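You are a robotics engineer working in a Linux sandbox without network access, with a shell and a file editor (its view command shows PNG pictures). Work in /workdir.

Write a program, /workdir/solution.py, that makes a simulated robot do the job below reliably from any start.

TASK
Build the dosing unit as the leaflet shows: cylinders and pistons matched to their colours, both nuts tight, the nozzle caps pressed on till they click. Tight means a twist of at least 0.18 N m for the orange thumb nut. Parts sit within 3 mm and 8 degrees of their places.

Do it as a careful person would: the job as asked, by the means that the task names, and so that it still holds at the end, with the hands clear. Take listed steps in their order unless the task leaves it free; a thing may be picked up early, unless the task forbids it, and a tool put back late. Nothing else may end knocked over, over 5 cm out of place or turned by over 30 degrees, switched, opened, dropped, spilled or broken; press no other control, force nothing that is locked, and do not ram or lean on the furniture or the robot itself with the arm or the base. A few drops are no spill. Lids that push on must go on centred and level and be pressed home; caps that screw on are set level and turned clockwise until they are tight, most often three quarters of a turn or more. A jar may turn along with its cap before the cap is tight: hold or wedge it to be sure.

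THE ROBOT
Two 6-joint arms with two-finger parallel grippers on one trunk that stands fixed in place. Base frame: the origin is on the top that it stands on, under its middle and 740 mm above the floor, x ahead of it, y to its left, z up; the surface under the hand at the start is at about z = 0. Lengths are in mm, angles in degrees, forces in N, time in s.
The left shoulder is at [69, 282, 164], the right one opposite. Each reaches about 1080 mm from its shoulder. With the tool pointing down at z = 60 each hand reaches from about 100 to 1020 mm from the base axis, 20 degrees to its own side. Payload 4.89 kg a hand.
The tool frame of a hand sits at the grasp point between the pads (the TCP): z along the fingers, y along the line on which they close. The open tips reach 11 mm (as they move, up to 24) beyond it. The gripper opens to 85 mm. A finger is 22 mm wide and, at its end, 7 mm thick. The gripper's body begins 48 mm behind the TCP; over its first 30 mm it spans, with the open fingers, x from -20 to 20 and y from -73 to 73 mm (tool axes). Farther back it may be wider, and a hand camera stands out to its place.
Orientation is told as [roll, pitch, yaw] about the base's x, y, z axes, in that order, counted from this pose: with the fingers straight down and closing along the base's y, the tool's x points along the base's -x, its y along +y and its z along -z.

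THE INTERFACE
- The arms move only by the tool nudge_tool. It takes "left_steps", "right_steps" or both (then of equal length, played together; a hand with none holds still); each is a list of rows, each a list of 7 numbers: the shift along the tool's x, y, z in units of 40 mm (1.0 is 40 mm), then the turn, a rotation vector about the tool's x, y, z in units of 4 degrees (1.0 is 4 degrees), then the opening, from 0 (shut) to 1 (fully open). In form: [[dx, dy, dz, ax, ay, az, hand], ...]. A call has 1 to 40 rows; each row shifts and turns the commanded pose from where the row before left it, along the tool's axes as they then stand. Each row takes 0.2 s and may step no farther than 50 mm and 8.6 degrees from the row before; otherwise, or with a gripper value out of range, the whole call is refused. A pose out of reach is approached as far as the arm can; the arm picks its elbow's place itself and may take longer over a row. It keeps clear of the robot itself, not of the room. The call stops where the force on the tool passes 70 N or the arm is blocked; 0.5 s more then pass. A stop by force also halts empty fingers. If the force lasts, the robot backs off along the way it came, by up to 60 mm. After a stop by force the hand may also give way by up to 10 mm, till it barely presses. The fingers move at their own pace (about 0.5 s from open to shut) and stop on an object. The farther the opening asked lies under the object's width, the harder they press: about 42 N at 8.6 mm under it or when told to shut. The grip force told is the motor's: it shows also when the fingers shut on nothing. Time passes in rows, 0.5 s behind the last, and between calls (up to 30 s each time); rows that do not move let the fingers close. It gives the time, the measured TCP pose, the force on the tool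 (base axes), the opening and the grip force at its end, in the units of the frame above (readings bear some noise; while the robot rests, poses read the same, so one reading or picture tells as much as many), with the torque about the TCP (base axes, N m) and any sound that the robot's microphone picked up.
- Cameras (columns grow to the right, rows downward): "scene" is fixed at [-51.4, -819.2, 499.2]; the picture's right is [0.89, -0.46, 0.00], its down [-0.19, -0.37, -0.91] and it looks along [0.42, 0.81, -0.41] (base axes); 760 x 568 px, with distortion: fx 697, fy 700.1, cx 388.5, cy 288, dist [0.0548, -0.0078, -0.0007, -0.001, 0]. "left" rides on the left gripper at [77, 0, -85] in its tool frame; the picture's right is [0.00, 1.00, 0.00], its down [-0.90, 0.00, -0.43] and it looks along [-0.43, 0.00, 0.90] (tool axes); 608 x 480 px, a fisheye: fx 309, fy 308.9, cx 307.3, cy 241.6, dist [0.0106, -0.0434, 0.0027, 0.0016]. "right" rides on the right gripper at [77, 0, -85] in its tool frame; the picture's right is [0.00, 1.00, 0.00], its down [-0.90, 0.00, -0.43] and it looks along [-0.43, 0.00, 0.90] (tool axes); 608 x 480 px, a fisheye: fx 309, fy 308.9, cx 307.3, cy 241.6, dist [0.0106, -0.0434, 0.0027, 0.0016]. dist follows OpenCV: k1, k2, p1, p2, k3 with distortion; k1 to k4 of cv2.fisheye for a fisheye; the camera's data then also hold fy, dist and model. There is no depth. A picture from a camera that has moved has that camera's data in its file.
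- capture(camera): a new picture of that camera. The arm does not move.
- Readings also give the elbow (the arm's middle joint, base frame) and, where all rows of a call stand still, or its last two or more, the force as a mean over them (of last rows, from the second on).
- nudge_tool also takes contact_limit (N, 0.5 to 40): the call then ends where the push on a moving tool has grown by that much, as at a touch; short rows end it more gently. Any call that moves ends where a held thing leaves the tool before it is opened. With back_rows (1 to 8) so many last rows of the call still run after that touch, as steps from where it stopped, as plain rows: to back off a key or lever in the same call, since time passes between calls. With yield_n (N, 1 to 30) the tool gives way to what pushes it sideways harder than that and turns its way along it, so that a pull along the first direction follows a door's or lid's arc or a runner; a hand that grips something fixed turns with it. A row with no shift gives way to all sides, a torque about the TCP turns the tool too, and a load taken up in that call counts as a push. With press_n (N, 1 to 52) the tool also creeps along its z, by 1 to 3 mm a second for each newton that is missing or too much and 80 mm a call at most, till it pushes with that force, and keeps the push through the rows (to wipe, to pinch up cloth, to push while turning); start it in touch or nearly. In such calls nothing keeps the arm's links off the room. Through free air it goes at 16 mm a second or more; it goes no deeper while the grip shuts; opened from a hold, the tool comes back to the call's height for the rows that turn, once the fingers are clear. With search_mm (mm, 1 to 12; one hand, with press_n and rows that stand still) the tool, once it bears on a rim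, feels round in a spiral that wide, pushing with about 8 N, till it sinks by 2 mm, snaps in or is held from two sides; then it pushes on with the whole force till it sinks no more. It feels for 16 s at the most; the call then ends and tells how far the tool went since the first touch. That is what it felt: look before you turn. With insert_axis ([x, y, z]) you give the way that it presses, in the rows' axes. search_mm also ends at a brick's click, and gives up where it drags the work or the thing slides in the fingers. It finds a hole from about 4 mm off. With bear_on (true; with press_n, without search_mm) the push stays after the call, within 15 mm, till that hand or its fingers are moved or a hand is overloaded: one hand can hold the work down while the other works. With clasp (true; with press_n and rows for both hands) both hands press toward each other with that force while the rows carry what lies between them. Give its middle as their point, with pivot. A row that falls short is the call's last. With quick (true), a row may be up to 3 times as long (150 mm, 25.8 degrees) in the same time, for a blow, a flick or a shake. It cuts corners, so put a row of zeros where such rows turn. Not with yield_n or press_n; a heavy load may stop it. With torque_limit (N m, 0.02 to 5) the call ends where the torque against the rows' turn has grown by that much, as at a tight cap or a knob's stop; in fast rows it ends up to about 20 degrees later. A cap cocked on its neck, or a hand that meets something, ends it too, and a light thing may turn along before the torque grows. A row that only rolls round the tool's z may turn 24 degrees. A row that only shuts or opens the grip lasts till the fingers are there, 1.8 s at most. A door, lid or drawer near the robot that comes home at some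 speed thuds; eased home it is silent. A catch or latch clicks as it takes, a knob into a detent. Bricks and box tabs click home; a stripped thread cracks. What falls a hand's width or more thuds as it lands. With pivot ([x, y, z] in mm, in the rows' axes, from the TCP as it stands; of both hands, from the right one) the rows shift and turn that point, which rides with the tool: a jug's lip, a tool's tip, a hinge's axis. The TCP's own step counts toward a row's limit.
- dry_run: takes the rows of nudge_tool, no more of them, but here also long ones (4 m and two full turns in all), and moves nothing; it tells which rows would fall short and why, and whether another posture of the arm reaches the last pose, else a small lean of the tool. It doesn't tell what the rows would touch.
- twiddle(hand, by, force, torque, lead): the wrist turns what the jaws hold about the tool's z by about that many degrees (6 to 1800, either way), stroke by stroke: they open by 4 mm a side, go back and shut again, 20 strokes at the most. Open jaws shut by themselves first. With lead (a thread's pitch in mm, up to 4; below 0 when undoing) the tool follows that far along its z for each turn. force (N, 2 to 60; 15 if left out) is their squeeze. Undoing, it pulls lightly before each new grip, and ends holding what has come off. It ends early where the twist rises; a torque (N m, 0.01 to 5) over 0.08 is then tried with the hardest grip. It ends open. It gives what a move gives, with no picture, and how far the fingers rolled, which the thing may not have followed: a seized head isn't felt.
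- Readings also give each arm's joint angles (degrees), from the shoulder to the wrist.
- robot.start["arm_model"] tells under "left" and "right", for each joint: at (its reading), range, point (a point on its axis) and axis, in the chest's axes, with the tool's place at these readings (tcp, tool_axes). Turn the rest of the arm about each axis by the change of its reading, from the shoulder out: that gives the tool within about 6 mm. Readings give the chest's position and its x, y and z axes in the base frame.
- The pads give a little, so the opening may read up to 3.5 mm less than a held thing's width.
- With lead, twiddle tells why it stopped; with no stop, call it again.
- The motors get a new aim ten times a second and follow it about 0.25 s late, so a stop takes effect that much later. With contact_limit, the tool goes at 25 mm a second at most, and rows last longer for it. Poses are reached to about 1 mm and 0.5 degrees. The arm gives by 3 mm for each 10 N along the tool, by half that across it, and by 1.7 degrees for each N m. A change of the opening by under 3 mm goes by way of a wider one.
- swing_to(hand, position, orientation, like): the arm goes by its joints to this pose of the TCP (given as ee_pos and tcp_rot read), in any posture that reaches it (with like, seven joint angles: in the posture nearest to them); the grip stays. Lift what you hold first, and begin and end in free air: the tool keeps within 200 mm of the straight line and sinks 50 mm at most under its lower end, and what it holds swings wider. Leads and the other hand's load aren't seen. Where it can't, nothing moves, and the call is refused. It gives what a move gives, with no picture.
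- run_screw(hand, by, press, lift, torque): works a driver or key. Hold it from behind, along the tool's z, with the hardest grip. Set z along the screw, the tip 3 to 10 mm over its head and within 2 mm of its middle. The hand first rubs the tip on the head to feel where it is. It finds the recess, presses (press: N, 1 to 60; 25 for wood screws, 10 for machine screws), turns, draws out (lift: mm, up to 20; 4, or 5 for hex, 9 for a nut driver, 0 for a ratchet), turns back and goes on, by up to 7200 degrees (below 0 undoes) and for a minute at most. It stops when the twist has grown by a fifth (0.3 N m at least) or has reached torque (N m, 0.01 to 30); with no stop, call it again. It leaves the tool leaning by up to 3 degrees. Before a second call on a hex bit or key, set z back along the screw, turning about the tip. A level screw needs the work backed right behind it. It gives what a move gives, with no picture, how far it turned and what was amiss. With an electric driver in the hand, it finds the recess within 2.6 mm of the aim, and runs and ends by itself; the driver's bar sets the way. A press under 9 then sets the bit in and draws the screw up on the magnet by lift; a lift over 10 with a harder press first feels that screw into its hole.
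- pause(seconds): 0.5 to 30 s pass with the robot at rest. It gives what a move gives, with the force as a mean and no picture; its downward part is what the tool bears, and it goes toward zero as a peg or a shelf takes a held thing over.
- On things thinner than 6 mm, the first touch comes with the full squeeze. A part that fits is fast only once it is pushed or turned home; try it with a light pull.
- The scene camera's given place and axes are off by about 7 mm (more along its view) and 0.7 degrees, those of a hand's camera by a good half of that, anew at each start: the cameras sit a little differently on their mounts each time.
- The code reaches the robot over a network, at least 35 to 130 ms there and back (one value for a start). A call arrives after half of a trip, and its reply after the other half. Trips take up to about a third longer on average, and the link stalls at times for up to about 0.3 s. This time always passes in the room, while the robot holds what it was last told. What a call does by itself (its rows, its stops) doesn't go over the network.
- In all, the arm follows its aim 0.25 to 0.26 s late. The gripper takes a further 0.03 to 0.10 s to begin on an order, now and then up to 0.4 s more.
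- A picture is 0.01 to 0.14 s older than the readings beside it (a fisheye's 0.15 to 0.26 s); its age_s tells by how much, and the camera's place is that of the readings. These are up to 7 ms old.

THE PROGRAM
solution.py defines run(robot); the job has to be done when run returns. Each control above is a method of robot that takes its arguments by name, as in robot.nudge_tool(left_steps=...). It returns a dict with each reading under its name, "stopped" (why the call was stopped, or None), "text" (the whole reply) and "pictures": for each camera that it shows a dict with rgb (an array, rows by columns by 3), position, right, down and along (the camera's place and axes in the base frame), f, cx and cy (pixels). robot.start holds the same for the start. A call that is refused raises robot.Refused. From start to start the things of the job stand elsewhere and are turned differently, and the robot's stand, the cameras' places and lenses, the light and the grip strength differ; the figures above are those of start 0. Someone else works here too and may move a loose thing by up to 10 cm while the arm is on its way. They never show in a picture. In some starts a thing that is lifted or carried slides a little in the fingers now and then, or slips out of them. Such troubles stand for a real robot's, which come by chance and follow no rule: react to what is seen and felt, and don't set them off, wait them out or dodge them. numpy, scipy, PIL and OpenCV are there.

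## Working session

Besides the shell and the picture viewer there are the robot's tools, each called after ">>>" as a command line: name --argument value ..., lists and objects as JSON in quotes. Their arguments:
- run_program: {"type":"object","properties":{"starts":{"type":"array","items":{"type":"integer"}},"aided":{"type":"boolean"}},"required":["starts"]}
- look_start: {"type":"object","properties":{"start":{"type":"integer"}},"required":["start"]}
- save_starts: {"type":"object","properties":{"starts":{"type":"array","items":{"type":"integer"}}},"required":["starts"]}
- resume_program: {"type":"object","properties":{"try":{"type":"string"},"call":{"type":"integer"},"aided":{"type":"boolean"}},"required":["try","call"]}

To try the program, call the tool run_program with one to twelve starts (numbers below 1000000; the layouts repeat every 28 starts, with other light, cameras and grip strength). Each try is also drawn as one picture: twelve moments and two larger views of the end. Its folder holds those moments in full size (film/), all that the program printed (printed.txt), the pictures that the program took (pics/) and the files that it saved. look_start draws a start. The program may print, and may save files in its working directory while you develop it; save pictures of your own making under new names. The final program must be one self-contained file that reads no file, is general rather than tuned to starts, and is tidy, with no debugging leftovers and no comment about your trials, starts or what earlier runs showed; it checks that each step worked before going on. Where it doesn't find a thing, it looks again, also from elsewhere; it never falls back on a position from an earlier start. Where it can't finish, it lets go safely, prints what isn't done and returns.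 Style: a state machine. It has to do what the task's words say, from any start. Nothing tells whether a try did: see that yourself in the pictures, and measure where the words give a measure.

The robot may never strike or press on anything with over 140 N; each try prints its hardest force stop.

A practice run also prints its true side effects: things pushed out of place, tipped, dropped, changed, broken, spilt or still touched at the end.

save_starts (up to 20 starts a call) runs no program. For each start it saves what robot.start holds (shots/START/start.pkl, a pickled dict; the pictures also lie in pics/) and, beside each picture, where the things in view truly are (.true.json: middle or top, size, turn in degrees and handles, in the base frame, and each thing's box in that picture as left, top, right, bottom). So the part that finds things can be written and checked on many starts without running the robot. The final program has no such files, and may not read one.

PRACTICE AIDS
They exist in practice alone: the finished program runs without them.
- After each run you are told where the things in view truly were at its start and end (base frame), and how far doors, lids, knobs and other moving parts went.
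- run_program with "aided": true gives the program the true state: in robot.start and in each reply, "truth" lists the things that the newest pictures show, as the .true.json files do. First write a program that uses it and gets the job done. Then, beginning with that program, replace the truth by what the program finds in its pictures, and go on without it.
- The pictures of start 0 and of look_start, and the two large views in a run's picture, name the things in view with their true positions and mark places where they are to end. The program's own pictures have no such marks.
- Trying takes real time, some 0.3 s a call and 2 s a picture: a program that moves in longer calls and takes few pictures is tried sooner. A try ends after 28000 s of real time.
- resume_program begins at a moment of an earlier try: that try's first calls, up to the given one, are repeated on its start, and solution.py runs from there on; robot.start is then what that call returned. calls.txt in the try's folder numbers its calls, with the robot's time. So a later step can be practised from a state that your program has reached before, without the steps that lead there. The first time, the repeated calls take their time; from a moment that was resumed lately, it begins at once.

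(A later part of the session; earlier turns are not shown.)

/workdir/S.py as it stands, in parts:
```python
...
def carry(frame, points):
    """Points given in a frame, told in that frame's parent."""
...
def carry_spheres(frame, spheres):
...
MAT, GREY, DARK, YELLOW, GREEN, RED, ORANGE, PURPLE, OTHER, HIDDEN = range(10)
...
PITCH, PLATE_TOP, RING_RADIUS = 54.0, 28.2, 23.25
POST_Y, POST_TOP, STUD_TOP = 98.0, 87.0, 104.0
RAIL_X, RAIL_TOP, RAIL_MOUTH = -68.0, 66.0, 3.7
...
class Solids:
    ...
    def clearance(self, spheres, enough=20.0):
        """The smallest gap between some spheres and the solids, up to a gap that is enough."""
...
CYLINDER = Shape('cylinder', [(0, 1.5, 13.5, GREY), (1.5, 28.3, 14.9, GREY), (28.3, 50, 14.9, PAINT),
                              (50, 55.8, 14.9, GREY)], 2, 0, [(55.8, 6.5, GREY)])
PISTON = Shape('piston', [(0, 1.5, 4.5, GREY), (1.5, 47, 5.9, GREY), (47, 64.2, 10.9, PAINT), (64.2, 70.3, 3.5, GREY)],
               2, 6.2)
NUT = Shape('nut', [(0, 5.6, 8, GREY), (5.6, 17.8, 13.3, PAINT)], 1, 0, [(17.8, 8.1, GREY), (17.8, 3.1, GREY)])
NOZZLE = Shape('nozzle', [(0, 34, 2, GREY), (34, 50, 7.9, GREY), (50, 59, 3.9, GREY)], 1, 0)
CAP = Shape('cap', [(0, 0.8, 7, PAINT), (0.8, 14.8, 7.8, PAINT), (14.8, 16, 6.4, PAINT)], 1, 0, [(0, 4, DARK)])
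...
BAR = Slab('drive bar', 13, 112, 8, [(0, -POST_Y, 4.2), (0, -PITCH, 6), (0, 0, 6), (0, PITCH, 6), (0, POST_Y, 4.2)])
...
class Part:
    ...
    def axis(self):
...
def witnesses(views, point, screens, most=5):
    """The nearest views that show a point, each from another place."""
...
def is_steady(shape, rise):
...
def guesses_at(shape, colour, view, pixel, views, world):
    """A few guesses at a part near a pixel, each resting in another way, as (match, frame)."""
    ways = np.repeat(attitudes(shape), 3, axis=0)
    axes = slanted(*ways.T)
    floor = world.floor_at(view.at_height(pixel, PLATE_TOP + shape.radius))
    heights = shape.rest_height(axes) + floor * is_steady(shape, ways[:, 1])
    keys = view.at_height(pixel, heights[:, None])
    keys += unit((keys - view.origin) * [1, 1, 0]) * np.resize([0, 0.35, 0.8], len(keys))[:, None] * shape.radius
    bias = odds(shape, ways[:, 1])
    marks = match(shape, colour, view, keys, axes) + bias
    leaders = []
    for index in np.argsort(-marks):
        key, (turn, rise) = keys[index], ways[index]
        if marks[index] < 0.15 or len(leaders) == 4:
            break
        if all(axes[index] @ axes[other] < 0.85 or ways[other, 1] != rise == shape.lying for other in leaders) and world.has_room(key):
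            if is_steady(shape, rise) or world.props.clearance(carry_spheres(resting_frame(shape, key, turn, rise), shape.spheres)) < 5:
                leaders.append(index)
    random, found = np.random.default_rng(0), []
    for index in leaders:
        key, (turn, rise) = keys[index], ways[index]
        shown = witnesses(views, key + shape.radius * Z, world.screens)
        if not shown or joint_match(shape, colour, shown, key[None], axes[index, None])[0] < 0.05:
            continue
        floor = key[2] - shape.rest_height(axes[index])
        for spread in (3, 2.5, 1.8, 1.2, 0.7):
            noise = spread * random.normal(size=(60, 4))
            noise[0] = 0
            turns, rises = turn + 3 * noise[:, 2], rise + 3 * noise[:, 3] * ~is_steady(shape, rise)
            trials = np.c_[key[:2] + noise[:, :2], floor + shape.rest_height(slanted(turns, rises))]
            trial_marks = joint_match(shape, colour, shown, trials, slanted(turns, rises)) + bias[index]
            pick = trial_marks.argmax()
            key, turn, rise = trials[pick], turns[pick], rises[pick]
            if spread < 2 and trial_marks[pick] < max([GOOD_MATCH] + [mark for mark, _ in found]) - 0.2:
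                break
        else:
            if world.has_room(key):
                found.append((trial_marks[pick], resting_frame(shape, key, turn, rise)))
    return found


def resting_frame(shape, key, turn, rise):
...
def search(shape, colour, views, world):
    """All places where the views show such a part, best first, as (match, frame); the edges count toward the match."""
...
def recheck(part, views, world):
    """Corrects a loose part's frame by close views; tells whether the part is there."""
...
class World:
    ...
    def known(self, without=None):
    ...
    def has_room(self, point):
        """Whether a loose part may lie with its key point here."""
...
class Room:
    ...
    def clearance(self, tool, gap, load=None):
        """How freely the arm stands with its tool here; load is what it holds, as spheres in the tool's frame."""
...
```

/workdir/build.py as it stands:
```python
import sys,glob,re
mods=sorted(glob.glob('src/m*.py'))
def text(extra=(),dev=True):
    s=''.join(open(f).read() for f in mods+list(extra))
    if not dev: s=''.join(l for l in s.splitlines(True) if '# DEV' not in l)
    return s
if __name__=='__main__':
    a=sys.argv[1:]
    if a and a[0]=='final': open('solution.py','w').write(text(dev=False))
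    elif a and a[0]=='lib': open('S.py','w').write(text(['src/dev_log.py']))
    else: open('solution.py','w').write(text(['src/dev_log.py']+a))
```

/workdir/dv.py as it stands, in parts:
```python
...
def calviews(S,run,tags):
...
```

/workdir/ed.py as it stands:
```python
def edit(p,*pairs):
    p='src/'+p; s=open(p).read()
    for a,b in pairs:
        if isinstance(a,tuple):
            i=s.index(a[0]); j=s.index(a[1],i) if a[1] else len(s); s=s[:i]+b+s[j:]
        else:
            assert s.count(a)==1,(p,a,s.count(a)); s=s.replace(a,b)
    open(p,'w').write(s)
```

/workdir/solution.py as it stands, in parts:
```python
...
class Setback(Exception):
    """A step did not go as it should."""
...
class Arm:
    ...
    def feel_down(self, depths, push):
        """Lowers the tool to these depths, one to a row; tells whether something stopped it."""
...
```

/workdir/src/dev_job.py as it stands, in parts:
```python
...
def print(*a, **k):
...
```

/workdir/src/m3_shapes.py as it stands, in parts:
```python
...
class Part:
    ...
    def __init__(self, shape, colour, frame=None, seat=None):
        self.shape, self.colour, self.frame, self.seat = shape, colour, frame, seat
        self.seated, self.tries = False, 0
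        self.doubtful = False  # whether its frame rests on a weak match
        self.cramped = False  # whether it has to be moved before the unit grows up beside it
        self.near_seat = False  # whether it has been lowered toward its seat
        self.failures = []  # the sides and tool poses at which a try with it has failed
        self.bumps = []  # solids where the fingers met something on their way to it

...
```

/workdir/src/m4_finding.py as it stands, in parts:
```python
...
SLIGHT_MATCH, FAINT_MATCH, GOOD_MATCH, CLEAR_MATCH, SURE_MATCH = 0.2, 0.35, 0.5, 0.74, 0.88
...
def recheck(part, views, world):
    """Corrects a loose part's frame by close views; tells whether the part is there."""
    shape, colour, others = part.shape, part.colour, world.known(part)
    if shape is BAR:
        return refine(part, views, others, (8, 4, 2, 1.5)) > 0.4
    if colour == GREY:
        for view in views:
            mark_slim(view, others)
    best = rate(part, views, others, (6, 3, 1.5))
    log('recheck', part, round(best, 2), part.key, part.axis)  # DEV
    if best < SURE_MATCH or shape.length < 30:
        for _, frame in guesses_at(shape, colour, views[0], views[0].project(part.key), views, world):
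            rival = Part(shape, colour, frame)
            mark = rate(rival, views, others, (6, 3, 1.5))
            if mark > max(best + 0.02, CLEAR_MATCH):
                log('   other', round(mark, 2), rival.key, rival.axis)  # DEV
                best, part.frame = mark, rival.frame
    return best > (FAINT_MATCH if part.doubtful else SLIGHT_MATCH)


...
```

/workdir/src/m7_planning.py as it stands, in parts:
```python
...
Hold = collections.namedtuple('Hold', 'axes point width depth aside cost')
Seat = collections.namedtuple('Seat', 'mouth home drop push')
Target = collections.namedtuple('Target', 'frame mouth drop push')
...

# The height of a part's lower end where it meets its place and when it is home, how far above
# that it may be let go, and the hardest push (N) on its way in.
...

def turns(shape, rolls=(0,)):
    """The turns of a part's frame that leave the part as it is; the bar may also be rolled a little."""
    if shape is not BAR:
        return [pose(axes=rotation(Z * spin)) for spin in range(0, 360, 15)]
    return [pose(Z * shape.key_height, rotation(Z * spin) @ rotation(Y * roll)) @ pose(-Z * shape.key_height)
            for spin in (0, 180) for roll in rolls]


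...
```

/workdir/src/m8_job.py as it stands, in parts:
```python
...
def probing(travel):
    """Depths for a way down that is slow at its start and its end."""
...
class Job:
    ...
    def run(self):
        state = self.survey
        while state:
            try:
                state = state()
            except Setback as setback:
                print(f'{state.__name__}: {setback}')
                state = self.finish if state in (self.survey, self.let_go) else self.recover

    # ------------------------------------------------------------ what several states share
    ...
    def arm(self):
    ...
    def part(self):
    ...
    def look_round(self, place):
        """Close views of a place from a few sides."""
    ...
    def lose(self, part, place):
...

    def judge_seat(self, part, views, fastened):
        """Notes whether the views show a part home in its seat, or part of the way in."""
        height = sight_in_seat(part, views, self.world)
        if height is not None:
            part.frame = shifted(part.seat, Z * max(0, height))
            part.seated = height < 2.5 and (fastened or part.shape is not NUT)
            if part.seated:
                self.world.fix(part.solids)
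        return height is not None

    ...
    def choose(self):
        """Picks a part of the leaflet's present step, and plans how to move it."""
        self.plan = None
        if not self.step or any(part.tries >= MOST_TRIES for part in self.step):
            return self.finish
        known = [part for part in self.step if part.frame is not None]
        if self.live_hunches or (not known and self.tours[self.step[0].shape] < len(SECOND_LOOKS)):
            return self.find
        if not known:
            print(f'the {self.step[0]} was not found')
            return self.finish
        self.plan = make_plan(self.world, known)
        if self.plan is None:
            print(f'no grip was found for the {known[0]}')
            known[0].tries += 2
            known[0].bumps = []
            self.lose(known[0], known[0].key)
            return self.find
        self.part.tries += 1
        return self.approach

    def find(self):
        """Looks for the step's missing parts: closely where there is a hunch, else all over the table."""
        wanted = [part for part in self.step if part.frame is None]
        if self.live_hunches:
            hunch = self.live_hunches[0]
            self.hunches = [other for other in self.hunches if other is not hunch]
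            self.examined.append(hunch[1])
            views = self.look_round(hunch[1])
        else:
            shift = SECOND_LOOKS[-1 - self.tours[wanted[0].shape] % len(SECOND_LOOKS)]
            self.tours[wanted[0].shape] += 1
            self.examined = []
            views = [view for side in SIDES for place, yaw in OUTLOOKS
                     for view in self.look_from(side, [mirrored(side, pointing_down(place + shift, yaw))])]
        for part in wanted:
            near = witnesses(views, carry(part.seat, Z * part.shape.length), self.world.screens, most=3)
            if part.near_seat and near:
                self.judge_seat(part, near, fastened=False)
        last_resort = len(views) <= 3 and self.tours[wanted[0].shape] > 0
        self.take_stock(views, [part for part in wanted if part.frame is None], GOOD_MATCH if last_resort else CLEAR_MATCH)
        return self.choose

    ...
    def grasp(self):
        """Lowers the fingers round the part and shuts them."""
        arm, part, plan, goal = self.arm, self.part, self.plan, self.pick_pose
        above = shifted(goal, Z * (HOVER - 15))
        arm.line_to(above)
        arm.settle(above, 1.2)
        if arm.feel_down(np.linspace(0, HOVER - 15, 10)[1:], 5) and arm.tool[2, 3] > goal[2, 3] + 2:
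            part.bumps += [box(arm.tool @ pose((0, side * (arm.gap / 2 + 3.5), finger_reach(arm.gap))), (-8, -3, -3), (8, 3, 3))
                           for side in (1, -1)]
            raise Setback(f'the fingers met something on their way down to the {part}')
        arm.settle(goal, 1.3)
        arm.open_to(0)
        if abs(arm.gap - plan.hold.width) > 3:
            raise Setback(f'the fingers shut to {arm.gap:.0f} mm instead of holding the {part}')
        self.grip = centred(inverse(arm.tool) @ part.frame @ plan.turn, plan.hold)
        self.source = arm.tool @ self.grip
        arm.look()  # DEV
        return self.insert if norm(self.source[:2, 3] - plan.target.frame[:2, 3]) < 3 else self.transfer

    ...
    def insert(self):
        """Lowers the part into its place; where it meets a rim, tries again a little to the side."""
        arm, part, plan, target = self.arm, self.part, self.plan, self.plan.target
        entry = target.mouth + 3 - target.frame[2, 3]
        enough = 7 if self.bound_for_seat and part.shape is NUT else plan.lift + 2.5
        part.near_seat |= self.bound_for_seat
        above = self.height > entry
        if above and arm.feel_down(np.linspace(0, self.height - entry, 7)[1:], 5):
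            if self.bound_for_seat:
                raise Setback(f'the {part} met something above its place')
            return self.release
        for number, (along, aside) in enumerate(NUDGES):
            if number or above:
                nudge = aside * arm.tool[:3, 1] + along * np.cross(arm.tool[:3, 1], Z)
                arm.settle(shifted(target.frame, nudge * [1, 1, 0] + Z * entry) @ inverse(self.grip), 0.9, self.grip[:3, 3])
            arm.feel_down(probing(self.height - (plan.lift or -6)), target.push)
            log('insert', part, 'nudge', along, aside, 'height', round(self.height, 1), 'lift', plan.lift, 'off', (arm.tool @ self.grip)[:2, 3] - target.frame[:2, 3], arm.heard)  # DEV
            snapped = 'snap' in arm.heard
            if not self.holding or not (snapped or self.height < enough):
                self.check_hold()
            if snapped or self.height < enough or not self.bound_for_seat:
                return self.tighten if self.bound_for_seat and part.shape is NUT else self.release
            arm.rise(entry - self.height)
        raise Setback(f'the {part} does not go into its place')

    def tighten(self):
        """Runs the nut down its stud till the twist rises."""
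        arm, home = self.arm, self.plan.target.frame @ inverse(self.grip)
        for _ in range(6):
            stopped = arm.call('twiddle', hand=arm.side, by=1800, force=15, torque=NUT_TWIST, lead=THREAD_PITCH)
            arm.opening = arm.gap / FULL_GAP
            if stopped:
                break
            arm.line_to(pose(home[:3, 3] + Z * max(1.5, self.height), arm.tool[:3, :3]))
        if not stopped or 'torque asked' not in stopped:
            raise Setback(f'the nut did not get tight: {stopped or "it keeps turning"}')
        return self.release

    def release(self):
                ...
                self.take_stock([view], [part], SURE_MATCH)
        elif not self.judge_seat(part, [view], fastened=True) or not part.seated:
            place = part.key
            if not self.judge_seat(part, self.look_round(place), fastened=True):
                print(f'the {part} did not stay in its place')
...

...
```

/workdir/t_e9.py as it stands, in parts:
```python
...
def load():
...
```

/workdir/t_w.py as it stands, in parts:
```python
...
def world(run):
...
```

View /workdir/v/p.png

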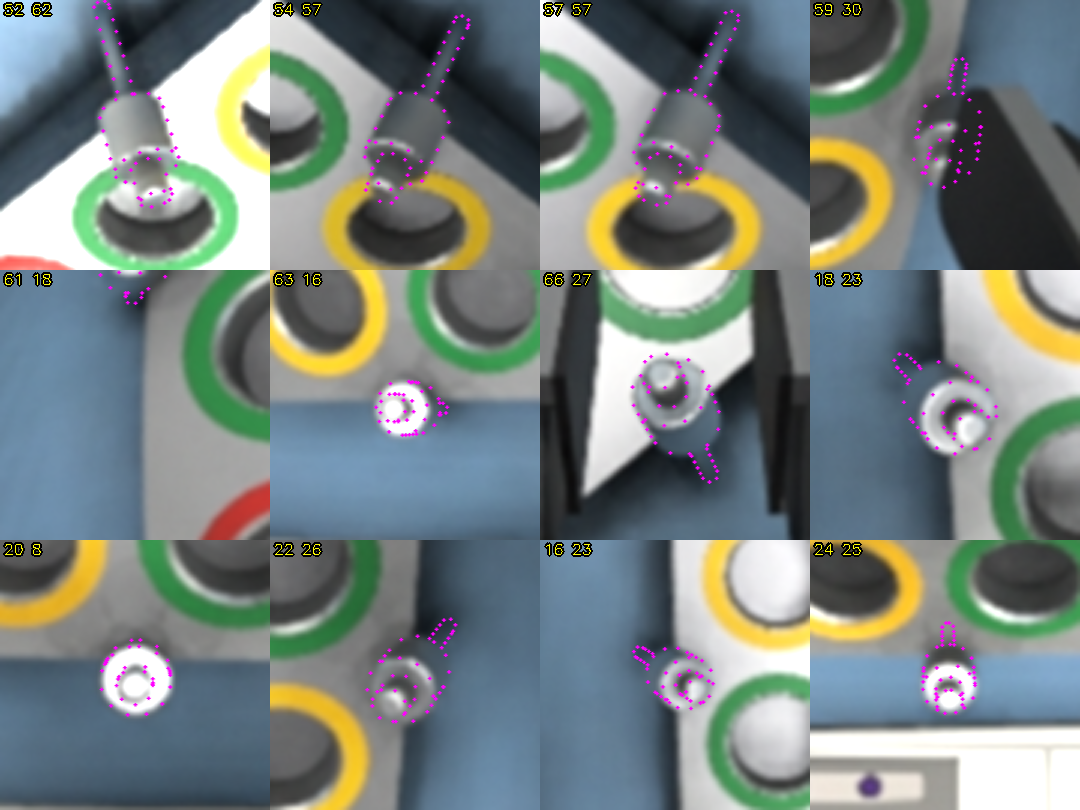

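```bash
cd /workdir && python3 - <<'EOF'
from ed import edit
edit('m4_finding.py',
("""    random, found = np.random.default_rng(0), []
""","""    random, found = np.random.default_rng(0), []
"""),
("""        if all(axes[index] @ axes[other] < 0.85 or ways[other, 1] != rise == shape.lying for other in leaders) and world.has_room(key):
            if is_steady(shape, rise) or world.props.clearance(carry_spheres(resting_frame(shape, key, turn, rise), shape.spheres)) < 5:
                leaders.append(index)
""","""        is_new = all(axes[index] @ axes[other] < 0.85 or ways[other, 1] != rise == shape.lying for other in leaders)
        if is_new and world.has_room(key) and prop_gap(key, turn, rise) < 5:
            leaders.append(index)
"""),
("""            if world.has_room(key):
                found""","""            if world.has_room(key) and -6 < prop_gap(key, turn, rise) < 8:
                found"""),
("""each resting in another way, as (match, frame).\"\"\"
""","""each resting in another way, as (match, frame).\"\"\"
    def prop_gap(key, turn, rise):
        \"\"\"How far a leaning part is from what it would lean on.\"\"\"
        spheres = carry_spheres(resting_frame(shape, key, turn, rise), shape.spheres)
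        return 0 if is_steady(shape, rise) else world.props.clearance(spheres)

"""))
EOF
python3 build.py lib; cat > t_e12.py <<'EOF'
import S,dv,t_e9
from S import *
w=t_e9.load()
V=dv.calviews(S,'021_start2805',('find','hover'))
p=[p for p in w.parts if p.shape is NOZZLE and p.frame is not None and p.axis[2]>.5][0]
f=p.frame.copy(); print(w.props.clearance(carry_spheres(f,NOZZLE.spheres)))
S.VERBOSE=True
for v in V:
    if v.meta['tag']!='survey' or v.meta['call'] in (16,18,20,22,24):
        p.frame=f.copy(); print('--',v.meta['call'],bool(witnesses([v],p.summit,w.screens)))
        if witnesses([v],p.summit,w.screens): print(recheck(p,[v],w),p.key,p.axis)
S.VERBOSE=False
p.frame=None
print([(round(m,2),carry(f,Z*42).round(1),f[:3,2].round(2)) for m,f in search(NOZZLE,GREY,[v for v in V if 57<v.meta['call']<64],w)][:4])
print([(round(m,2),carry(f,Z*42).round(1),f[:3,2].round(2)) for m,f in search(NOZZLE,GREY,[v for v in V if 50<v.meta['call']<58],w)][:4])
EOF
timeout 500 python3 t_e12.py
```

```text
-1.5129556692092248
-- 16 True
      rate nozzle 0.87 0.77 [455.05 -84.02  38.68] [-0.43  0.08  0.9 ]
recheck nozzle 0.94 [455.05 -84.02  38.68] [-0.43  0.08  0.9 ]
True [455.05 -84.02  38.68] [-0.43  0.08  0.9 ]
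-- 18 True
      rate nozzle 0.78 0.74 [455.33 -84.03  38.94] [-0.41  0.09  0.91]
recheck nozzle 0.82 [455.33 -84.03  38.94] [-0.41  0.09  0.91]
      rate nozzle 1.0 0.79 [453.15 -82.    40.83] [-0.21 -0.2   0.96]
   other 1.09 [453.15 -82.    40.83] [-0.21 -0.2   0.96]
True [453.15 -82.    40.83] [-0.21 -0.2   0.96]
-- 20 True
      rate nozzle 0.92 0.9 [456.59 -83.87  37.77] [-0.48  0.07  0.88]
recheck nozzle 1.12 [456.59 -83.87  37.77] [-0.48  0.07  0.88]
True [456.59 -83.87  37.77] [-0.48  0.07  0.88]
-- 22 True
      rate nozzle 0.59 0.71 [455.54 -83.79  39.07] [-0.41  0.07  0.91]
recheck nozzle 0.6 [455.54 -83.79  39.07] [-0.41  0.07  0.91]
      rate nozzle 1.0 0.66 [454.99 -87.51  36.73] [-0.18  0.5   0.85]
   other 0.96 [454.99 -87.51  36.73] [-0.18  0.5   0.85]
True [454.99 -87.51  36.73] [-0.18  0.5   0.85]
-- 24 True
      rate nozzle 0.68 0.69 [456.48 -83.97  37.86] [-0.46  0.11  0.88]
recheck nozzle 0.67 [456.48 -83.97  37.86] [-0.46  0.11  0.88]
      rate nozzle 0.84 0.85 [469.56 -84.86  30.53] [-0.72  0.04  0.69]
   other 0.99 [469.56 -84.86  30.53] [-0.72  0.04  0.69]
      rate nozzle 0.68 0.79 [490.86 -87.8   12.69] [ 0.81 -0.18 -0.56]
True [469.56 -84.86  30.53] [-0.72  0.04  0.69]
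-- 52 True
      rate nozzle 1.0 0.85 [456.25 -84.19  39.48] [-0.39  0.05  0.92]
recheck nozzle 1.15 [456.25 -84.19  39.48] [-0.39  0.05  0.92]
True [456.25 -84.19  39.48] [-0.39  0.05  0.92]
-- 54 True
      rate nozzle 0.84 0.8 [454.76 -84.6   37.4 ] [-0.5   0.02  0.87]
recheck nozzle 0.94 [454.76 -84.6   37.4 ] [-0.5   0.02  0.87]
True [454.76 -84.6   37.4 ] [-0.5   0.02  0.87]
-- 57 True
      rate nozzle 0.83 0.84 [454.41 -85.27  36.38] [-0.54 -0.    0.84]
recheck nozzle 0.97 [454.41 -85.27  36.38] [-0.54 -0.    0.84]
True [454.41 -85.27  36.38] [-0.54 -0.    0.84]
-- 59 False
-- 61 False
-- 63 True
      rate nozzle 0.62 0.83 [455.95 -84.49  38.35] [-0.44  0.09  0.89]
recheck nozzle 0.74 [455.95 -84.49  38.35] [-0.44  0.09  0.89]
      rate nozzle 0.88 0.89 [456.32 -87.01  37.07] [-0.41  0.31  0.86]
   other 1.07 [456.32 -87.01  37.07] [-0.41  0.31  0.86]
      rate nozzle 0.84 0.72 [466.35 -96.49  16.26] [ 0.37 -0.42 -0.83]
True [456.32 -87.01  37.07] [-0.41  0.31  0.86]
-- 66 True
      rate nozzle 0.8 0.88 [455.62 -84.01  38.77] [-0.42  0.08  0.9 ]
recheck nozzle 0.98 [455.62 -84.01  38.77] [-0.42  0.08  0.9 ]
True [455.62 -84.01  38.77] [-0.42  0.08  0.9 ]
[(np.float64(1.13), array([456.2, -86.9,  37.2]), array([-0.4 ,  0.31,  0.86])), (np.float64(1.13), array([456. , -86.8,  37.4]), array([-0.39,  0.31,  0.87])), (np.float64(0.92), array([465.6, -96.2,  16.5]), array([ 0.35, -0.39, -0.85])), (np.float64(0.58), array([ 470.2, -424.3,    7.9]), array([ 0.26, -0.97,  0.  ]))]
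[(np.float64(0.5), array([468. , -72.7,  24.5]), array([ 0.2 , -0.82,  0.54])), (np.float64(0.37), array([466.3, -71.4,  17. ]), array([-0.42,  0.1 , -0.9 ])), (np.float64(0.33), array([371.9,  20.6,  36.1]), array([-0.63,  0.78,  0.  ])), (np.float64(0.3), array([472.8, -79. ,  40.1]), array([ 0.31, -0.14,  0.94]))]
```

```bash
cd /workdir && python3 - <<'EOF'
from ed import edit
edit('m4_finding.py',
("""    if best < SURE_MATCH or shape.length < 30:
""","""    if best < (SURE_MATCH if is_steady(shape, part.rise) else GOOD_MATCH) or shape.length < 30:
"""))
edit('m8_job.py',
("""            self.lose(known[0], known[0].key)
            return self.find
""","""            self.lose(known[0], known[0].key)
            return self.choose
"""),
("""        enough = 7 if self.bound_for_seat and part.shape is NUT else plan.lift + 2.5
""","""        enough = plan.lift + (SEATS[part.shape].play if self.bound_for_seat else 2.5)
"""))
edit('m7_planning.py',
("'mouth home drop push')","'mouth home drop push play')"),
(("# The height of a part's lower end where","def turns("),"""# The height of a part's lower end where it meets its place and when it is home, how far above that it may be let go,
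# the hardest push (N) on its way in, and how far short it may seem to stop and yet be in.
SEATS = {CYLINDER: Seat(PLATE_TOP, 12, 4, 15, 5), PISTON: Seat(68, 22, 12, 12, 6), BAR: Seat(STUD_TOP, POST_TOP, 0, 18, 2.5),
         NUT: Seat(STUD_TOP, 95, 0, 8, 7), NOZZLE: Seat(RAIL_TOP, 32, 15, 14, 6), CAP: Seat(91, 82.3, 0, 18, 2.5)}


"""))
EOF
sed -n '/^# The height of a part/,/^def grip_pose/p' src/m7_planning.py; cat ed.py
```

```text
# The height of a part's lower end where it meets its place and when it is home, how far above that it may be let go,
# the hardest push (N) on its way in, and how far short it may seem to stop and yet be in.
SEATS = {CYLINDER: Seat(PLATE_TOP, 12, 4, 15, 5), PISTON: Seat(68, 22, 12, 12, 6), BAR: Seat(STUD_TOP, POST_TOP, 0, 18, 2.5),
         NUT: Seat(STUD_TOP, 95, 0, 8, 7), NOZZLE: Seat(RAIL_TOP, 32, 15, 14, 6), CAP: Seat(91, 82.3, 0, 18, 2.5)}


def turns(shape, rolls=(0,)):
    """The turns of a part's frame that leave the part as it is; the bar may also be rolled a little."""
    if shape is not BAR:
        return [pose(axes=rotation(Z * spin)) for spin in range(0, 360, 15)]
    return [pose(Z * shape.key_height, rotation(Z * spin) @ rotation(Y * roll)) @ pose(-Z * shape.key_height)
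            for spin in (0, 180) for roll in rolls]


def grip_pose(frame, hold):
def edit(p,*pairs):
    p='src/'+p; s=open(p).read()
    for a,b in pairs:
        if isinstance(a,tuple):
            i=s.index(a[0]); j=s.index(a[1],i) if a[1] else len(s); s=s[:i]+b+s[j:]
        else:
            assert s.count(a)==1,(p,a,s.count(a)); s=s.replace(a,b)
    open(p,'w').write(s)
```

```bash
cd /workdir && python3 - <<'EOF'
from ed import edit
edit('m8_job.py',
("""        state = self.survey
        while state:
            try:
                state = state()
            except Setback as setback:
                print(f'{state.__name__}: {setback}')
                state = self.finish if state in (self.survey, self.let_go) else self.recover
""","""        ways_out = {self.survey: self.finish, self.recover: self.finish, self.let_go: self.finish, self.finish: None}
        state = self.survey
        while state:
            try:
                state = state()
            except (Setback, ValueError, IndexError) as setback:  # the latter two come of pictures that make no sense
                print(f'{state.__name__}: {setback}')
                state = ways_out.get(state, self.recover)
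"""))
EOF
grep -h "^insert cap" runs/0{17,18,19,20,21}*/log.txt | awk '{print $4,$5,$7,$NF}' | sort | uniq -c | sort -k1nr | awk '{printf "%s; ", $0}' | tr -s ' '; echo; ls runs | tail -50 | tr '\n' ' '
```

```text
 19 0 0 -0.3 snap; 17 0 0 -0.2 snap; 10 0 0 -0.4 snap; 5 0 0 -0.1 snap; 5 0 0 -0.5 snap; 4 0 0 -0.6 snap; 1 0 0 -0.0 snap; 1 0 0 -1.2 snap; 1 0 0 -2.2 snap; 1 0 0 -2.4 snap; 1 0 0 0.0 snap; 1 0 0 5.0 snap; 
012_start2827 013_start2800 013_start2801 013_start2803 014_start2803 015_start2801 015_start2802 015_start2804 015_start2805 015_start2806 015_start2807 015_start2808 015_start2809 015_start2810 015_start2811 015_start2812 015_start2813 016_start2813 017_start2814 017_start2815 017_start2816 017_start2817 017_start2818 017_start2819 017_start2820 017_start2821 017_start2822 017_start2823 017_start2824 017_start2826 018_start2802 018_start2803 018_start2805 018_start2807 018_start2809 018_start2810 018_start2812 018_start2813 018_start2818 018_start2820 018_start2825 018_start2827 019_start2812 020_start2812 021_start2805 021_start2809 021_start2810 021_start2812 021_start2818 021_start2820 grep: runs/019*/log.txt: No such file or directory
grep: runs/020*/log.txt: No such file or directory
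```

```bash
cd /workdir && grep -h "snap" runs/021*/moves.txt | cut -c1-260 | head -12
```

```text
300 insert nudge_tool right 16 t 919.1 [310.2, -56.3, 110.7] [0.2, 14.7, 44.9] F [0.0, 0.0, 0.7] M [-0.03, 0.01, -0.01] gap 16.0 33.1 snap stopped in row 16 (right hand): the force on the tool changed by as much as was asked; the commanded pose now lies on the
315 insert nudge_tool right 15 t 946.0 [307.1, -5.6, 109.3] [-0.1, -0.4, 44.8] F [-3.4, -2.6, 16.5] M [-0.11, 0.06, -0.02] gap 15.6 32.7 snap 
332 insert nudge_tool right 15 t 971.9 [313.3, -110.7, 110.3] [0.3, 35.1, 30.3] F [0.5, -0.8, 1.0] M [-0.01, -0.03, 0.0] gap 15.8 32.5 snap stopped in row 14 (right hand): the force on the tool changed by as much as was asked; the commanded pose now lies on th
282 insert nudge_tool left 16 t 872.3 [357.5, -59.9, 108.2] [0.1, -0.2, -44.9] F [-2.6, 2.3, 12.1] M [0.02, 0.1, 0.0] gap 15.4 26.2 snap 
297 insert nudge_tool right 16 t 900.8 [361.4, -2.2, 108.6] [0.1, 15.0, 44.8] F [-0.3, 0.7, 0.2] M [-0.02, 0.01, 0.02] gap 16.2 25.1 snap stopped in row 16 (right hand): the force on the tool changed by as much as was asked; the commanded pose now lies on the 
312 insert nudge_tool right 15 t 927.2 [356.8, -114.0, 108.2] [-0.2, -0.1, 30.1] F [-3.3, -1.2, 16.8] M [-0.01, 0.03, -0.03] gap 15.7 25.4 snap 
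338 insert nudge_tool right 16 t 976.4 [361.1, -107.4, 110.5] [-0.1, 14.6, 30.1] F [-0.8, -0.3, 0.6] M [0.03, 0.04, -0.01] gap 16.0 23.2 snap stopped in row 15 (right hand): the force on the tool changed by as much as was asked; the commanded pose now lies on 
354 insert nudge_tool right 16 t 1001.1 [358.0, -54.8, 108.1] [-0.1, -0.3, 30.1] F [-2.0, -1.5, 10.9] M [-0.1, 0.04, -0.04] gap 16.1 22.2 snap 
371 insert nudge_tool right 15 t 1026.9 [358.0, -163.3, 107.9] [0.0, 0.0, 14.8] F [-0.2, -0.5, 1.3] M [0.0, 0.0, 0.02] gap 15.5 22.7 snap stopped in row 15 (right hand): the force on the tool changed by as much as was asked; the commanded pose now lies on the 
302 insert nudge_tool right 16 t 879.7 [361.4, -57.4, 110.1] [-0.2, 15.2, 30.1] F [0.7, -0.1, 0.4] M [0.01, 0.0, 0.02] gap 16.0 38.8 snap stopped in row 16 (right hand): the force on the tool changed by as much as was asked; the commanded pose now lies on the 
317 insert nudge_tool right 16 t 906.4 [360.1, -2.8, 109.6] [0.1, 15.6, 45.0] F [-1.9, -1.9, 11.0] M [-0.12, 0.1, -0.02] gap 15.4 38.8 snap 
334 insert nudge_tool right 15 t 932.6 [362.6, -111.2, 110.3] [0.0, 14.9, 29.9] F [-0.7, -3.8, 15.1] M [-0.13, 0.17, 0.02] gap 16.1 38.6 snap 
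```

```bash
cd /workdir && python3 - <<'EOF'
from ed import edit
edit('m3_shapes.py',
("""        self.failures = []""","""        self.fast = False  # whether it has clicked home or been twisted tight
        self.failures = []"""))
edit('m8_job.py',
("def judge_seat(self, part, views, fastened):","def judge_seat(self, part, views):"),
("(fastened or part.shape is not NUT)","(part.fast or part.shape not in (NUT, CAP))"),
("self.judge_seat(part, near, fastened=False)","self.judge_seat(part, near)"),
("self.judge_seat(part, [view], fastened=True)","self.judge_seat(part, [view])"),
("self.look_round(place), fastened=True)","self.look_round(place))"),
("""        self.source = arm.tool @ self.grip
""","""        self.source, part.fast = arm.tool @ self.grip, False
"""),
("""            arm.feel_down(probing(self.height - (plan.lift or -6)), target.push)
""","""            pressed = arm.feel_down(probing(self.height - (plan.lift or -6)), target.push)
"""),
("""            snapped = 'snap' in arm.heard
""","""            snapped = 'snap' in arm.heard
            part.fast = part.shape is CAP and (snapped or (pressed and not above))  # a cap that is home clicks no more
"""),
("""            raise Setback(f'the nut did not get tight: {stopped or "it keeps turning"}')
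""","""            raise Setback(f'the nut did not get tight: {stopped or "it keeps turning"}')
        self.part.fast = True
"""))
EOF
python3 build.py src/dev_job.py; python3 -c "import ast;ast.parse(open('solution.py').read())"; cat > runsum.sh <<'EOF'
for d in runs/$1*; do echo "== $d"; cut -c1-200 $d/printed.txt | tail -12; done
EOF
```

```text
(no output)
```

>>> run_program --starts '[2805,2833,2820]' --aided true

```text
start 2805: the program ran to its end; ended at 986 s after 337 calls; force stops 0; side effects: none; picture: runs/022_start2805/film.png
truly, at the start (base frame, mm): red pump cylinder middle [322.0, 130.0, 28.0], turned 153.0 degrees; red piston middle [324.0, -128.0, 36.0], turned 11.0 degrees; filling nozzle middle [461.0, -85.0, 27.0], turned -62.0 degrees; green pump cylinder middle [385.0, 132.0, 28.0], turned 54.0 degrees; green piston middle [286.0, -175.0, 36.0], turned -44.0 degrees; filling nozzle middle [266.0, -360.0, 8.0], turned 92.0 degrees; yellow pump cylinder middle [336.0, 334.0, 28.0], turned 179.0 degrees; yellow piston middle [210.0, -132.0, 36.0], turned -93.0 degrees; filling nozzle middle [477.0, -307.0, 8.0], turned -38.0 degrees; black drive bar middle [240.0, 51.0, 16.0], turned -78.0 degrees; purple nozzle cap middle [161.0, -189.0, 8.0], turned -80.0 degrees; purple nozzle cap middle [234.0, -188.0, 8.0], turned 8.0 degrees; purple nozzle cap middle [225.0, -263.0, 8.0], turned -79.0 degrees; orange thumb nut middle [532.0, 276.0, 9.0], turned -80.0 degrees; orange thumb nut middle [316.0, 205.0, 9.0], turned -117.0 degrees; leaflet middle [621.0, -49.0, 133.0], turned -89.0 degrees
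truly, at the end (base frame, mm): red pump cylinder middle [425.0, -7.0, 40.0], turned 138.0 degrees; red piston middle [425.0, -6.0, 58.0], turned 41.0 degrees; filling nozzle middle [357.0, -114.0, 62.0], turned -109.0 degrees; green pump cylinder middle [425.0, -61.0, 40.0], turned 37.0 degrees; green piston middle [425.0, -60.0, 58.0], turned -47.0 degrees; filling nozzle middle [357.0, -60.0, 62.0], turned 89.0 degrees; yellow pump cylinder middle [425.0, -114.0, 40.0], turned 118.0 degrees; yellow piston middle [425.0, -114.0, 58.0], turned -106.0 degrees; filling nozzle middle [357.0, -7.0, 62.0], turned 110.0 degrees; black drive bar middle [426.0, -60.0, 91.0], turned -90.0 degrees; purple nozzle cap middle [357.0, -114.0, 90.0], turned -96.0 degrees; purple nozzle cap middle [357.0, -7.0, 90.0], turned 23.0 degrees; purple nozzle cap middle [357.0, -60.0, 90.0], turned -78.0 degrees; orange thumb nut middle [425.0, -158.0, 104.0], turned 164.0 degrees; orange thumb nut middle [425.0, 38.0, 104.0], turned 141.0 degrees; worn roller middle [427.0, -470.0, 11.0], turned 90.0 degrees
the nozzle is not where it was seen
The dosing unit is built.

start 2833: the program ran to its end; ended at 979 s after 334 calls; force stops 0; side effects: none; picture: runs/022_start2833/film.png
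truly, at the start (base frame, mm): red pump cylinder middle [322.0, 130.0, 28.0], turned 153.0 degrees; red piston middle [324.0, -128.0, 36.0], turned 11.0 degrees; filling nozzle middle [461.0, -85.0, 27.0], turned -62.0 degrees; green pump cylinder middle [385.0, 132.0, 28.0], turned 54.0 degrees; green piston middle [286.0, -175.0, 36.0], turned -44.0 degrees; filling nozzle middle [266.0, -360.0, 8.0], turned 92.0 degrees; yellow pump cylinder middle [336.0, 334.0, 28.0], turned 179.0 degrees; yellow piston middle [210.0, -132.0, 36.0], turned -93.0 degrees; filling nozzle middle [477.0, -307.0, 8.0], turned -38.0 degrees; black drive bar middle [240.0, 51.0, 16.0], turned -78.0 degrees; purple nozzle cap middle [161.0, -189.0, 8.0], turned -80.0 degrees; purple nozzle cap middle [234.0, -188.0, 8.0], turned 8.0 degrees; purple nozzle cap middle [225.0, -263.0, 8.0], turned -79.0 degrees; orange thumb nut middle [532.0, 276.0, 9.0], turned -80.0 degrees; orange thumb nut middle [316.0, 205.0, 9.0], turned -117.0 degrees; leaflet middle [621.0, -49.0, 133.0], turned -89.0 degrees
truly, at the end (base frame, mm): red pump cylinder middle [424.0, -6.0, 40.0], turned 138.0 degrees; red piston middle [425.0, -6.0, 58.0], turned 41.0 degrees; filling nozzle middle [357.0, -114.0, 62.0], turned 48.0 degrees; green pump cylinder middle [425.0, -60.0, 40.0], turned 39.0 degrees; green piston middle [425.0, -60.0, 58.0], turned -47.0 degrees; filling nozzle middle [357.0, -60.0, 62.0], turned 90.0 degrees; yellow pump cylinder middle [425.0, -113.0, 40.0], turned 123.0 degrees; yellow piston middle [425.0, -114.0, 58.0], turned -107.0 degrees; filling nozzle middle [357.0, -6.0, 62.0], turned -48.0 degrees; black drive bar middle [425.0, -61.0, 91.0], turned -90.0 degrees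; purple nozzle cap middle [357.0, -114.0, 90.0], turned -98.0 degrees; purple nozzle cap middle [357.0, -6.0, 90.0], turned 24.0 degrees; purple nozzle cap middle [357.0, -60.0, 90.0], turned -78.0 degrees; orange thumb nut middle [425.0, -158.0, 104.0], turned 161.0 degrees; orange thumb nut middle [425.0, 38.0, 104.0], turned 143.0 degrees; worn roller middle [427.0, -470.0, 11.0], turned 90.0 degrees
grasp: the fingers shut to 0 mm instead of holding the nozzle
The dosing unit is built.

start 2820: the program ran to its end; ended at 919 s after 311 calls; force stops 0; side effects: none; picture: runs/022_start2820/film.png
truly, at the start (base frame, mm): red pump cylinder middle [205.0, 130.0, 28.0], turned -92.0 degrees; red piston middle [330.0, 36.0, 36.0], turned 28.0 degrees; filling nozzle middle [238.0, -224.0, 8.0], turned 37.0 degrees; green pump cylinder middle [180.0, 65.0, 28.0], turned 19.0 degrees; green piston middle [306.0, -126.0, 36.0], turned -138.0 degrees; filling nozzle middle [341.0, -272.0, 8.0], turned -148.0 degrees; yellow pump cylinder middle [407.0, 238.0, 28.0], turned -9.0 degrees; yellow piston middle [199.0, -90.0, 36.0], turned 179.0 degrees; filling nozzle middle [479.0, -212.0, 8.0], turned 11.0 degrees; black drive bar middle [264.0, 111.0, 16.0], turned -86.0 degrees; purple nozzle cap middle [219.0, -287.0, 8.0], turned -138.0 degrees; purple nozzle cap middle [314.0, -58.0, 8.0], turned -113.0 degrees; purple nozzle cap middle [257.0, -131.0, 8.0], turned -87.0 degrees; orange thumb nut middle [300.0, 277.0, 9.0], turned 117.0 degrees; orange thumb nut middle [512.0, 307.0, 9.0], turned -160.0 degrees; leaflet middle [616.0, 30.0, 133.0], turned -89.0 degrees
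truly, at the end (base frame, mm): red pump cylinder middle [425.0, 94.0, 40.0], turned -92.0 degrees; red piston middle [425.0, 94.0, 58.0], turned 2.0 degrees; filling nozzle middle [357.0, -14.0, 62.0], turned 93.0 degrees; green pump cylinder middle [425.0, 40.0, 40.0], turned 34.0 degrees; green piston middle [425.0, 40.0, 58.0], turned -124.0 degrees; filling nozzle middle [357.0, 95.0, 62.0], turned -162.0 degrees; yellow pump cylinder middle [425.0, -15.0, 40.0], turned -39.0 degrees; yellow piston middle [425.0, -14.0, 58.0], turned 163.0 degrees; filling nozzle middle [357.0, 40.0, 62.0], turned 131.0 degrees; black drive bar middle [425.0, 40.0, 91.0], turned -90.0 degrees; purple nozzle cap middle [357.0, 40.0, 90.0], turned -108.0 degrees; purple nozzle cap middle [357.0, -14.0, 90.0], turned -84.0 degrees; purple nozzle cap middle [357.0, 95.0, 90.0], turned -72.0 degrees; orange thumb nut middle [425.0, 138.0, 104.0], turned -13.0 degrees; orange thumb nut middle [425.0, -58.0, 104.0], turned 85.0 degrees; blue rotor disc middle [397.0, -450.0, 4.0], turned 90.0 degrees
The dosing unit is built.
```

```bash
cd /workdir; for s in 2805 2833; do echo == $s; grep -n -A12 "^== .*nozzle" runs/022_start$s/log.txt | cut -c1-190 | head -50; done
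```

```text
== 2805
37:== t92 call 50 nozzle [454.56 -84.24  39.5 ] right c21 slant 55 g14/8 lift 3.0 to [ 195.  -112.     7.9]
38-recheck nozzle 1.11 [455.64 -84.28  38.83] [-0.42  0.08  0.9 ]
39-insert nozzle nudge 0 0 height 3.3 lift 3.0 off [ 0.41 -0.3 ] 
40-recheck nozzle -0.15 [195.69 -70.8    7.9 ] [0. 1. 0.]
41-   other 0.89 [191.82 -72.33   7.9 ] [0. 1. 0.]
42-== t153 call 67 yellow cylinder [336.27 334.3   39.15] left c3 slant 0 g14/8 lift 0.0 to [ 425.   -114.08   12.  ]
43-recheck yellow cylinder 0.93 [336.16 334.45  39.15] [0. 0. 1.]
44-insert yellow cylinder nudge 0 0 height -0.0 lift 0.0 off [-0.23  0.45] 
45-   seat yellow cylinder shift [-0.58  0.48 -0.4 ] share 0.73 True
46-== t187 call 82 green cylinder [384.77 131.56  39.15] left c2 slant 0 g14/8 lift 0.0 to [425.12 -60.08  12.  ]
47-recheck green cylinder 1.08 [384.49 131.93  39.15] [ 0. -0.  1.]
48-insert green cylinder nudge 0 0 height -0.0 lift 0.0 off [ 0.37 -0.16] 
49-   seat green cylinder shift [0.29 0.09 0.2 ] share 0.72 True
--
84:== t721 call 214 nozzle [ 278.27 -360.28    7.9 ] right c17 slant -45 g14/8 lift 15.0 to [357.12 -59.93  32.  ]
85-recheck nozzle 1.03 [ 277.69 -360.16    7.9 ] [1.   0.05 0.  ]
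86-insert nozzle nudge 0 0 height 15.8 lift 15.0 off [-0.05 -0.33] 
87-   seat nozzle shift [-0.1  -0.02  0.15] share 0.81 True
88:== t755 call 229 nozzle [191.82 -72.33   7.9 ] right c18 slant -45 g14/8 lift 15.0 to [ 357.   -113.93   32.  ]
89-recheck nozzle -0.74 [189.96 -72.39   7.9 ] [0.05 1.   0.  ]
90-PRINT the nozzle is not where it was seen
91-   lead nozzle 0.87 [175.06  -2.03   7.9 ] [-0.63  0.78  0.  ]
92-** find done t782 call 237
93:== t782 call 237 nozzle [175.06  -2.03   7.9 ] right c19 slant -45 g14/8 lift 15.0 to [ 357.   -113.93   32.  ]
94-recheck nozzle 0.95 [174.82  -2.07   7.9 ] [-0.6  0.8  0. ]
95-insert nozzle nudge 0 0 height 14.5 lift 15.0 off [-0.17 -0.6 ] 
96-   seat nozzle shift [ 0.11 -0.22  0.01] share 0.7 True
97-   (choose took 11s cpu)
98:== t819 call 254 nozzle [ 469.36 -317.39    7.9 ] right c5 slant 90 g14/8 lift 0.0 to [360.  227.    7.9]
99-recheck nozzle 0.93 [ 469.4  -316.86    7.9 ] [-0.62 -0.78  0.  ]
100-insert nozzle nudge 0 0 height -0.2 lift 0.0 off [-0.1   0.22] 
101-recheck nozzle 0.38 [358.25 185.75   7.9 ] [ 0.03 -1.    0.  ]
102-   other 0.83 [355.05 185.45   7.9 ] [ 0.02 -1.    0.  ]
103:== t860 call 269 nozzle [355.05 185.45   7.9 ] left c17 slant -45 g14/8 lift 15.0 to [357.23  -5.93  32.  ]
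104-recheck nozzle 0.75 [355.45 185.43   7.9 ] [ 0.03 -1.    0.  ]
105-   other 0.87 [355.69 185.58   7.9 ] [-0.02 -1.    0.  ]
106-insert nozzle nudge 0 0 height 14.5 lift 15.0 off [-0.56  0.41] 
107-   seat nozzle shift [-0.    0.26  0.32] share 0.67 True
108-== t898 call 285 cap [ 225.42 -262.26    7.8 ] right c4 slant 15 g14/8 lift 0.0 to [357.12 -59.93  82.3 ]
109-recheck cap 1.1 [ 225.35 -262.22    7.8 ] [0. 0. 1.]
110-   other 1.12 [ 225.4  -262.28    7.8 ] [0. 0. 1.]
111-insert cap nudge 0 0 height -1.0 lift 0.0 off [ 0.11 -0.48] snap
112-   seat cap shift [ 0.11 -0.45 -0.72] share 0.77 True
113-== t929 call 302 cap [ 234.1  -187.54    7.8 ] right c3 slant 15 g14/8 lift 0.0 to [357.23  -5.93  82.3 ]
114-recheck cap 1.03 [ 234.29 -188.      7.8 ] [ 0. -0.  1.]
115-   other 1.17 [ 234.63 -187.86    7.8 ] [ 0. -0.  1.]
== 2833
37:== t90 call 50 nozzle [455.41 -83.98  38.79] right c20 slant 55 g14/8 lift 3.0 to [ 195.  -112.     7.9]
38-recheck nozzle 0.85 [455.11 -83.69  38.72] [-0.43  0.08  0.9 ]
39-insert nozzle nudge 0 0 height 2.9 lift 3.0 off [-0.38  0.01] 
40-recheck nozzle 0.88 [194.98 -70.05   7.9 ] [0. 1. 0.]
41-== t149 call 65 yellow cylinder [336.47 334.36  39.15] left c3 slant 0 g14/8 lift 0.0 to [ 424.99 -113.98   12.  ]
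42-recheck yellow cylinder 1.14 [336.36 334.43  39.15] [ 0. -0.  1.]
43-   hold yellow cylinder [-0.    0.25 -8.33] 0.74 5.6
44-insert yellow cylinder nudge 0 0 height -0.7 lift 0.0 off [ 0.4 -0. ] 
45-   seat yellow cylinder shift [-0.05  0.15  0.35] share 0.72 True
46-== t181 call 80 green cylinder [384.92 131.74  39.15] left c2 slant 0 g14/8 lift 0.0 to [425.09 -59.98  12.  ]
47-recheck green cylinder 1.13 [384.8  131.96  39.15] [ 0. -0.  1.]
48-insert green cylinder nudge 0 0 height -0.1 lift 0.0 off [ 0.31 -0.78] 
49-   seat green cylinder shift [ 0.14 -0.36  0.32] share 0.69 True
--
84:== t707 call 209 nozzle [ 278.18 -360.58    7.9 ] right c17 slant -45 g14/8 lift 15.0 to [357.09 -59.85  32.  ]
85-recheck nozzle 0.84 [ 278.12 -360.25    7.9 ] [1.   0.05 0.  ]
86-insert nozzle nudge 0 0 height 15.1 lift 15.0 off [-0.19 -0.46] 
87-   seat nozzle shift [-0.02 -0.2   0.22] share 0.79 True
88:== t740 call 224 nozzle [194.98 -70.05   7.9 ] right c18 slant -45 g14/8 lift 15.0 to [ 356.99 -113.85   32.  ]
89-recheck nozzle 0.89 [194.7  -71.22   7.9 ] [-0.02  1.    0.  ]
90-insert nozzle nudge 0 0 height 14.8 lift 15.0 off [0.2  0.23] 
91-   seat nozzle shift [ 0.5  -0.22  0.11] share 0.73 True
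92-   (choose took 12s cpu)
93:== t774 call 240 nozzle [ 469.59 -317.11    7.9 ] right c5 slant 90 g14/8 lift 0.0 to [345.  227.    7.9]
94-recheck nozzle 0.86 [ 469.38 -317.19    7.9 ] [-0.62 -0.78  0.  ]
95-   other 0.89 [ 469.36 -317.21    7.9 ] [-0.62 -0.78  0.  ]
96-!! SETBACK in grasp: the fingers shut to 0 mm instead of holding the nozzle
97-PRINT grasp: the fingers shut to 0 mm instead of holding the nozzle
98-** recover done t801 call 247
99-   lead nozzle 0.91 [ 494.6 -414.3    7.9] [ 0.45 -0.89  0.  ]
100-** find done t820 call 255
101-   (choose took 8s cpu)
102:== t820 call 255 nozzle [ 494.6 -414.3    7.9] right c13 slant -90 g14/8 lift 0.0 to [345.  143.    7.9]
103-recheck nozzle 0.9 [ 494.63 -414.45    7.9 ] [ 0.45 -0.89  0.  ]
104-insert nozzle nudge 0 0 height 0.0 lift 0.0 off [-0.56 -0.03] 
105-recheck nozzle 0.24 [343.57 184.47   7.9 ] [0.02 1.   0.  ]
106-   other 0.91 [340.96 184.54   7.9 ] [-0.  1.  0.]
107:== t860 call 270 nozzle [340.96 184.54   7.9 ] left c19 slant -45 g14/8 lift 15.0 to [357.19  -5.85  32.  ]
108-recheck nozzle 1.04 [340.67 184.62   7.9 ] [-0.01  1.    0.  ]
109-insert nozzle nudge 0 0 height 16.1 lift 15.0 off [-0.17 -0.15] 
110-   seat nozzle shift [0.23 0.3  0.21] share 0.74 True
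111-== t897 call 287 cap [ 225.52 -262.19    7.8 ] right c4 slant 15 g14/8 lift 0.0 to [357.09 -59.85  82.3 ]
112-recheck cap 0.96 [ 225.03 -262.46    7.8 ] [ 0. -0.  1.]
113-insert cap nudge 0 0 height -0.3 lift 0.0 off [ 0.1  -0.14] snap
114-   seat cap shift [ 0.2  -0.13 -0.46] share 0.78 True
115-== t927 call 303 cap [ 234.17 -187.75    7.8 ] right c3 slant 15 g14/8 lift 0.0 to [357.19  -5.85  82.3 ]
116-recheck cap 1.05 [ 234.2  -187.84    7.8 ] [0. 0. 1.]
117-insert cap nudge 0 0 height -0.2 lift 0.0 off [-0.48 -0.49] snap
118-   seat cap shift [-0.21 -0.22 -1.59] share 0.68 True
119-== t951 call 318 cap [ 161.37 -188.9     7.8 ] right c4 slant 15 g14/8 lift 0.0 to [ 356.99 -113.85   82.3 ]
```

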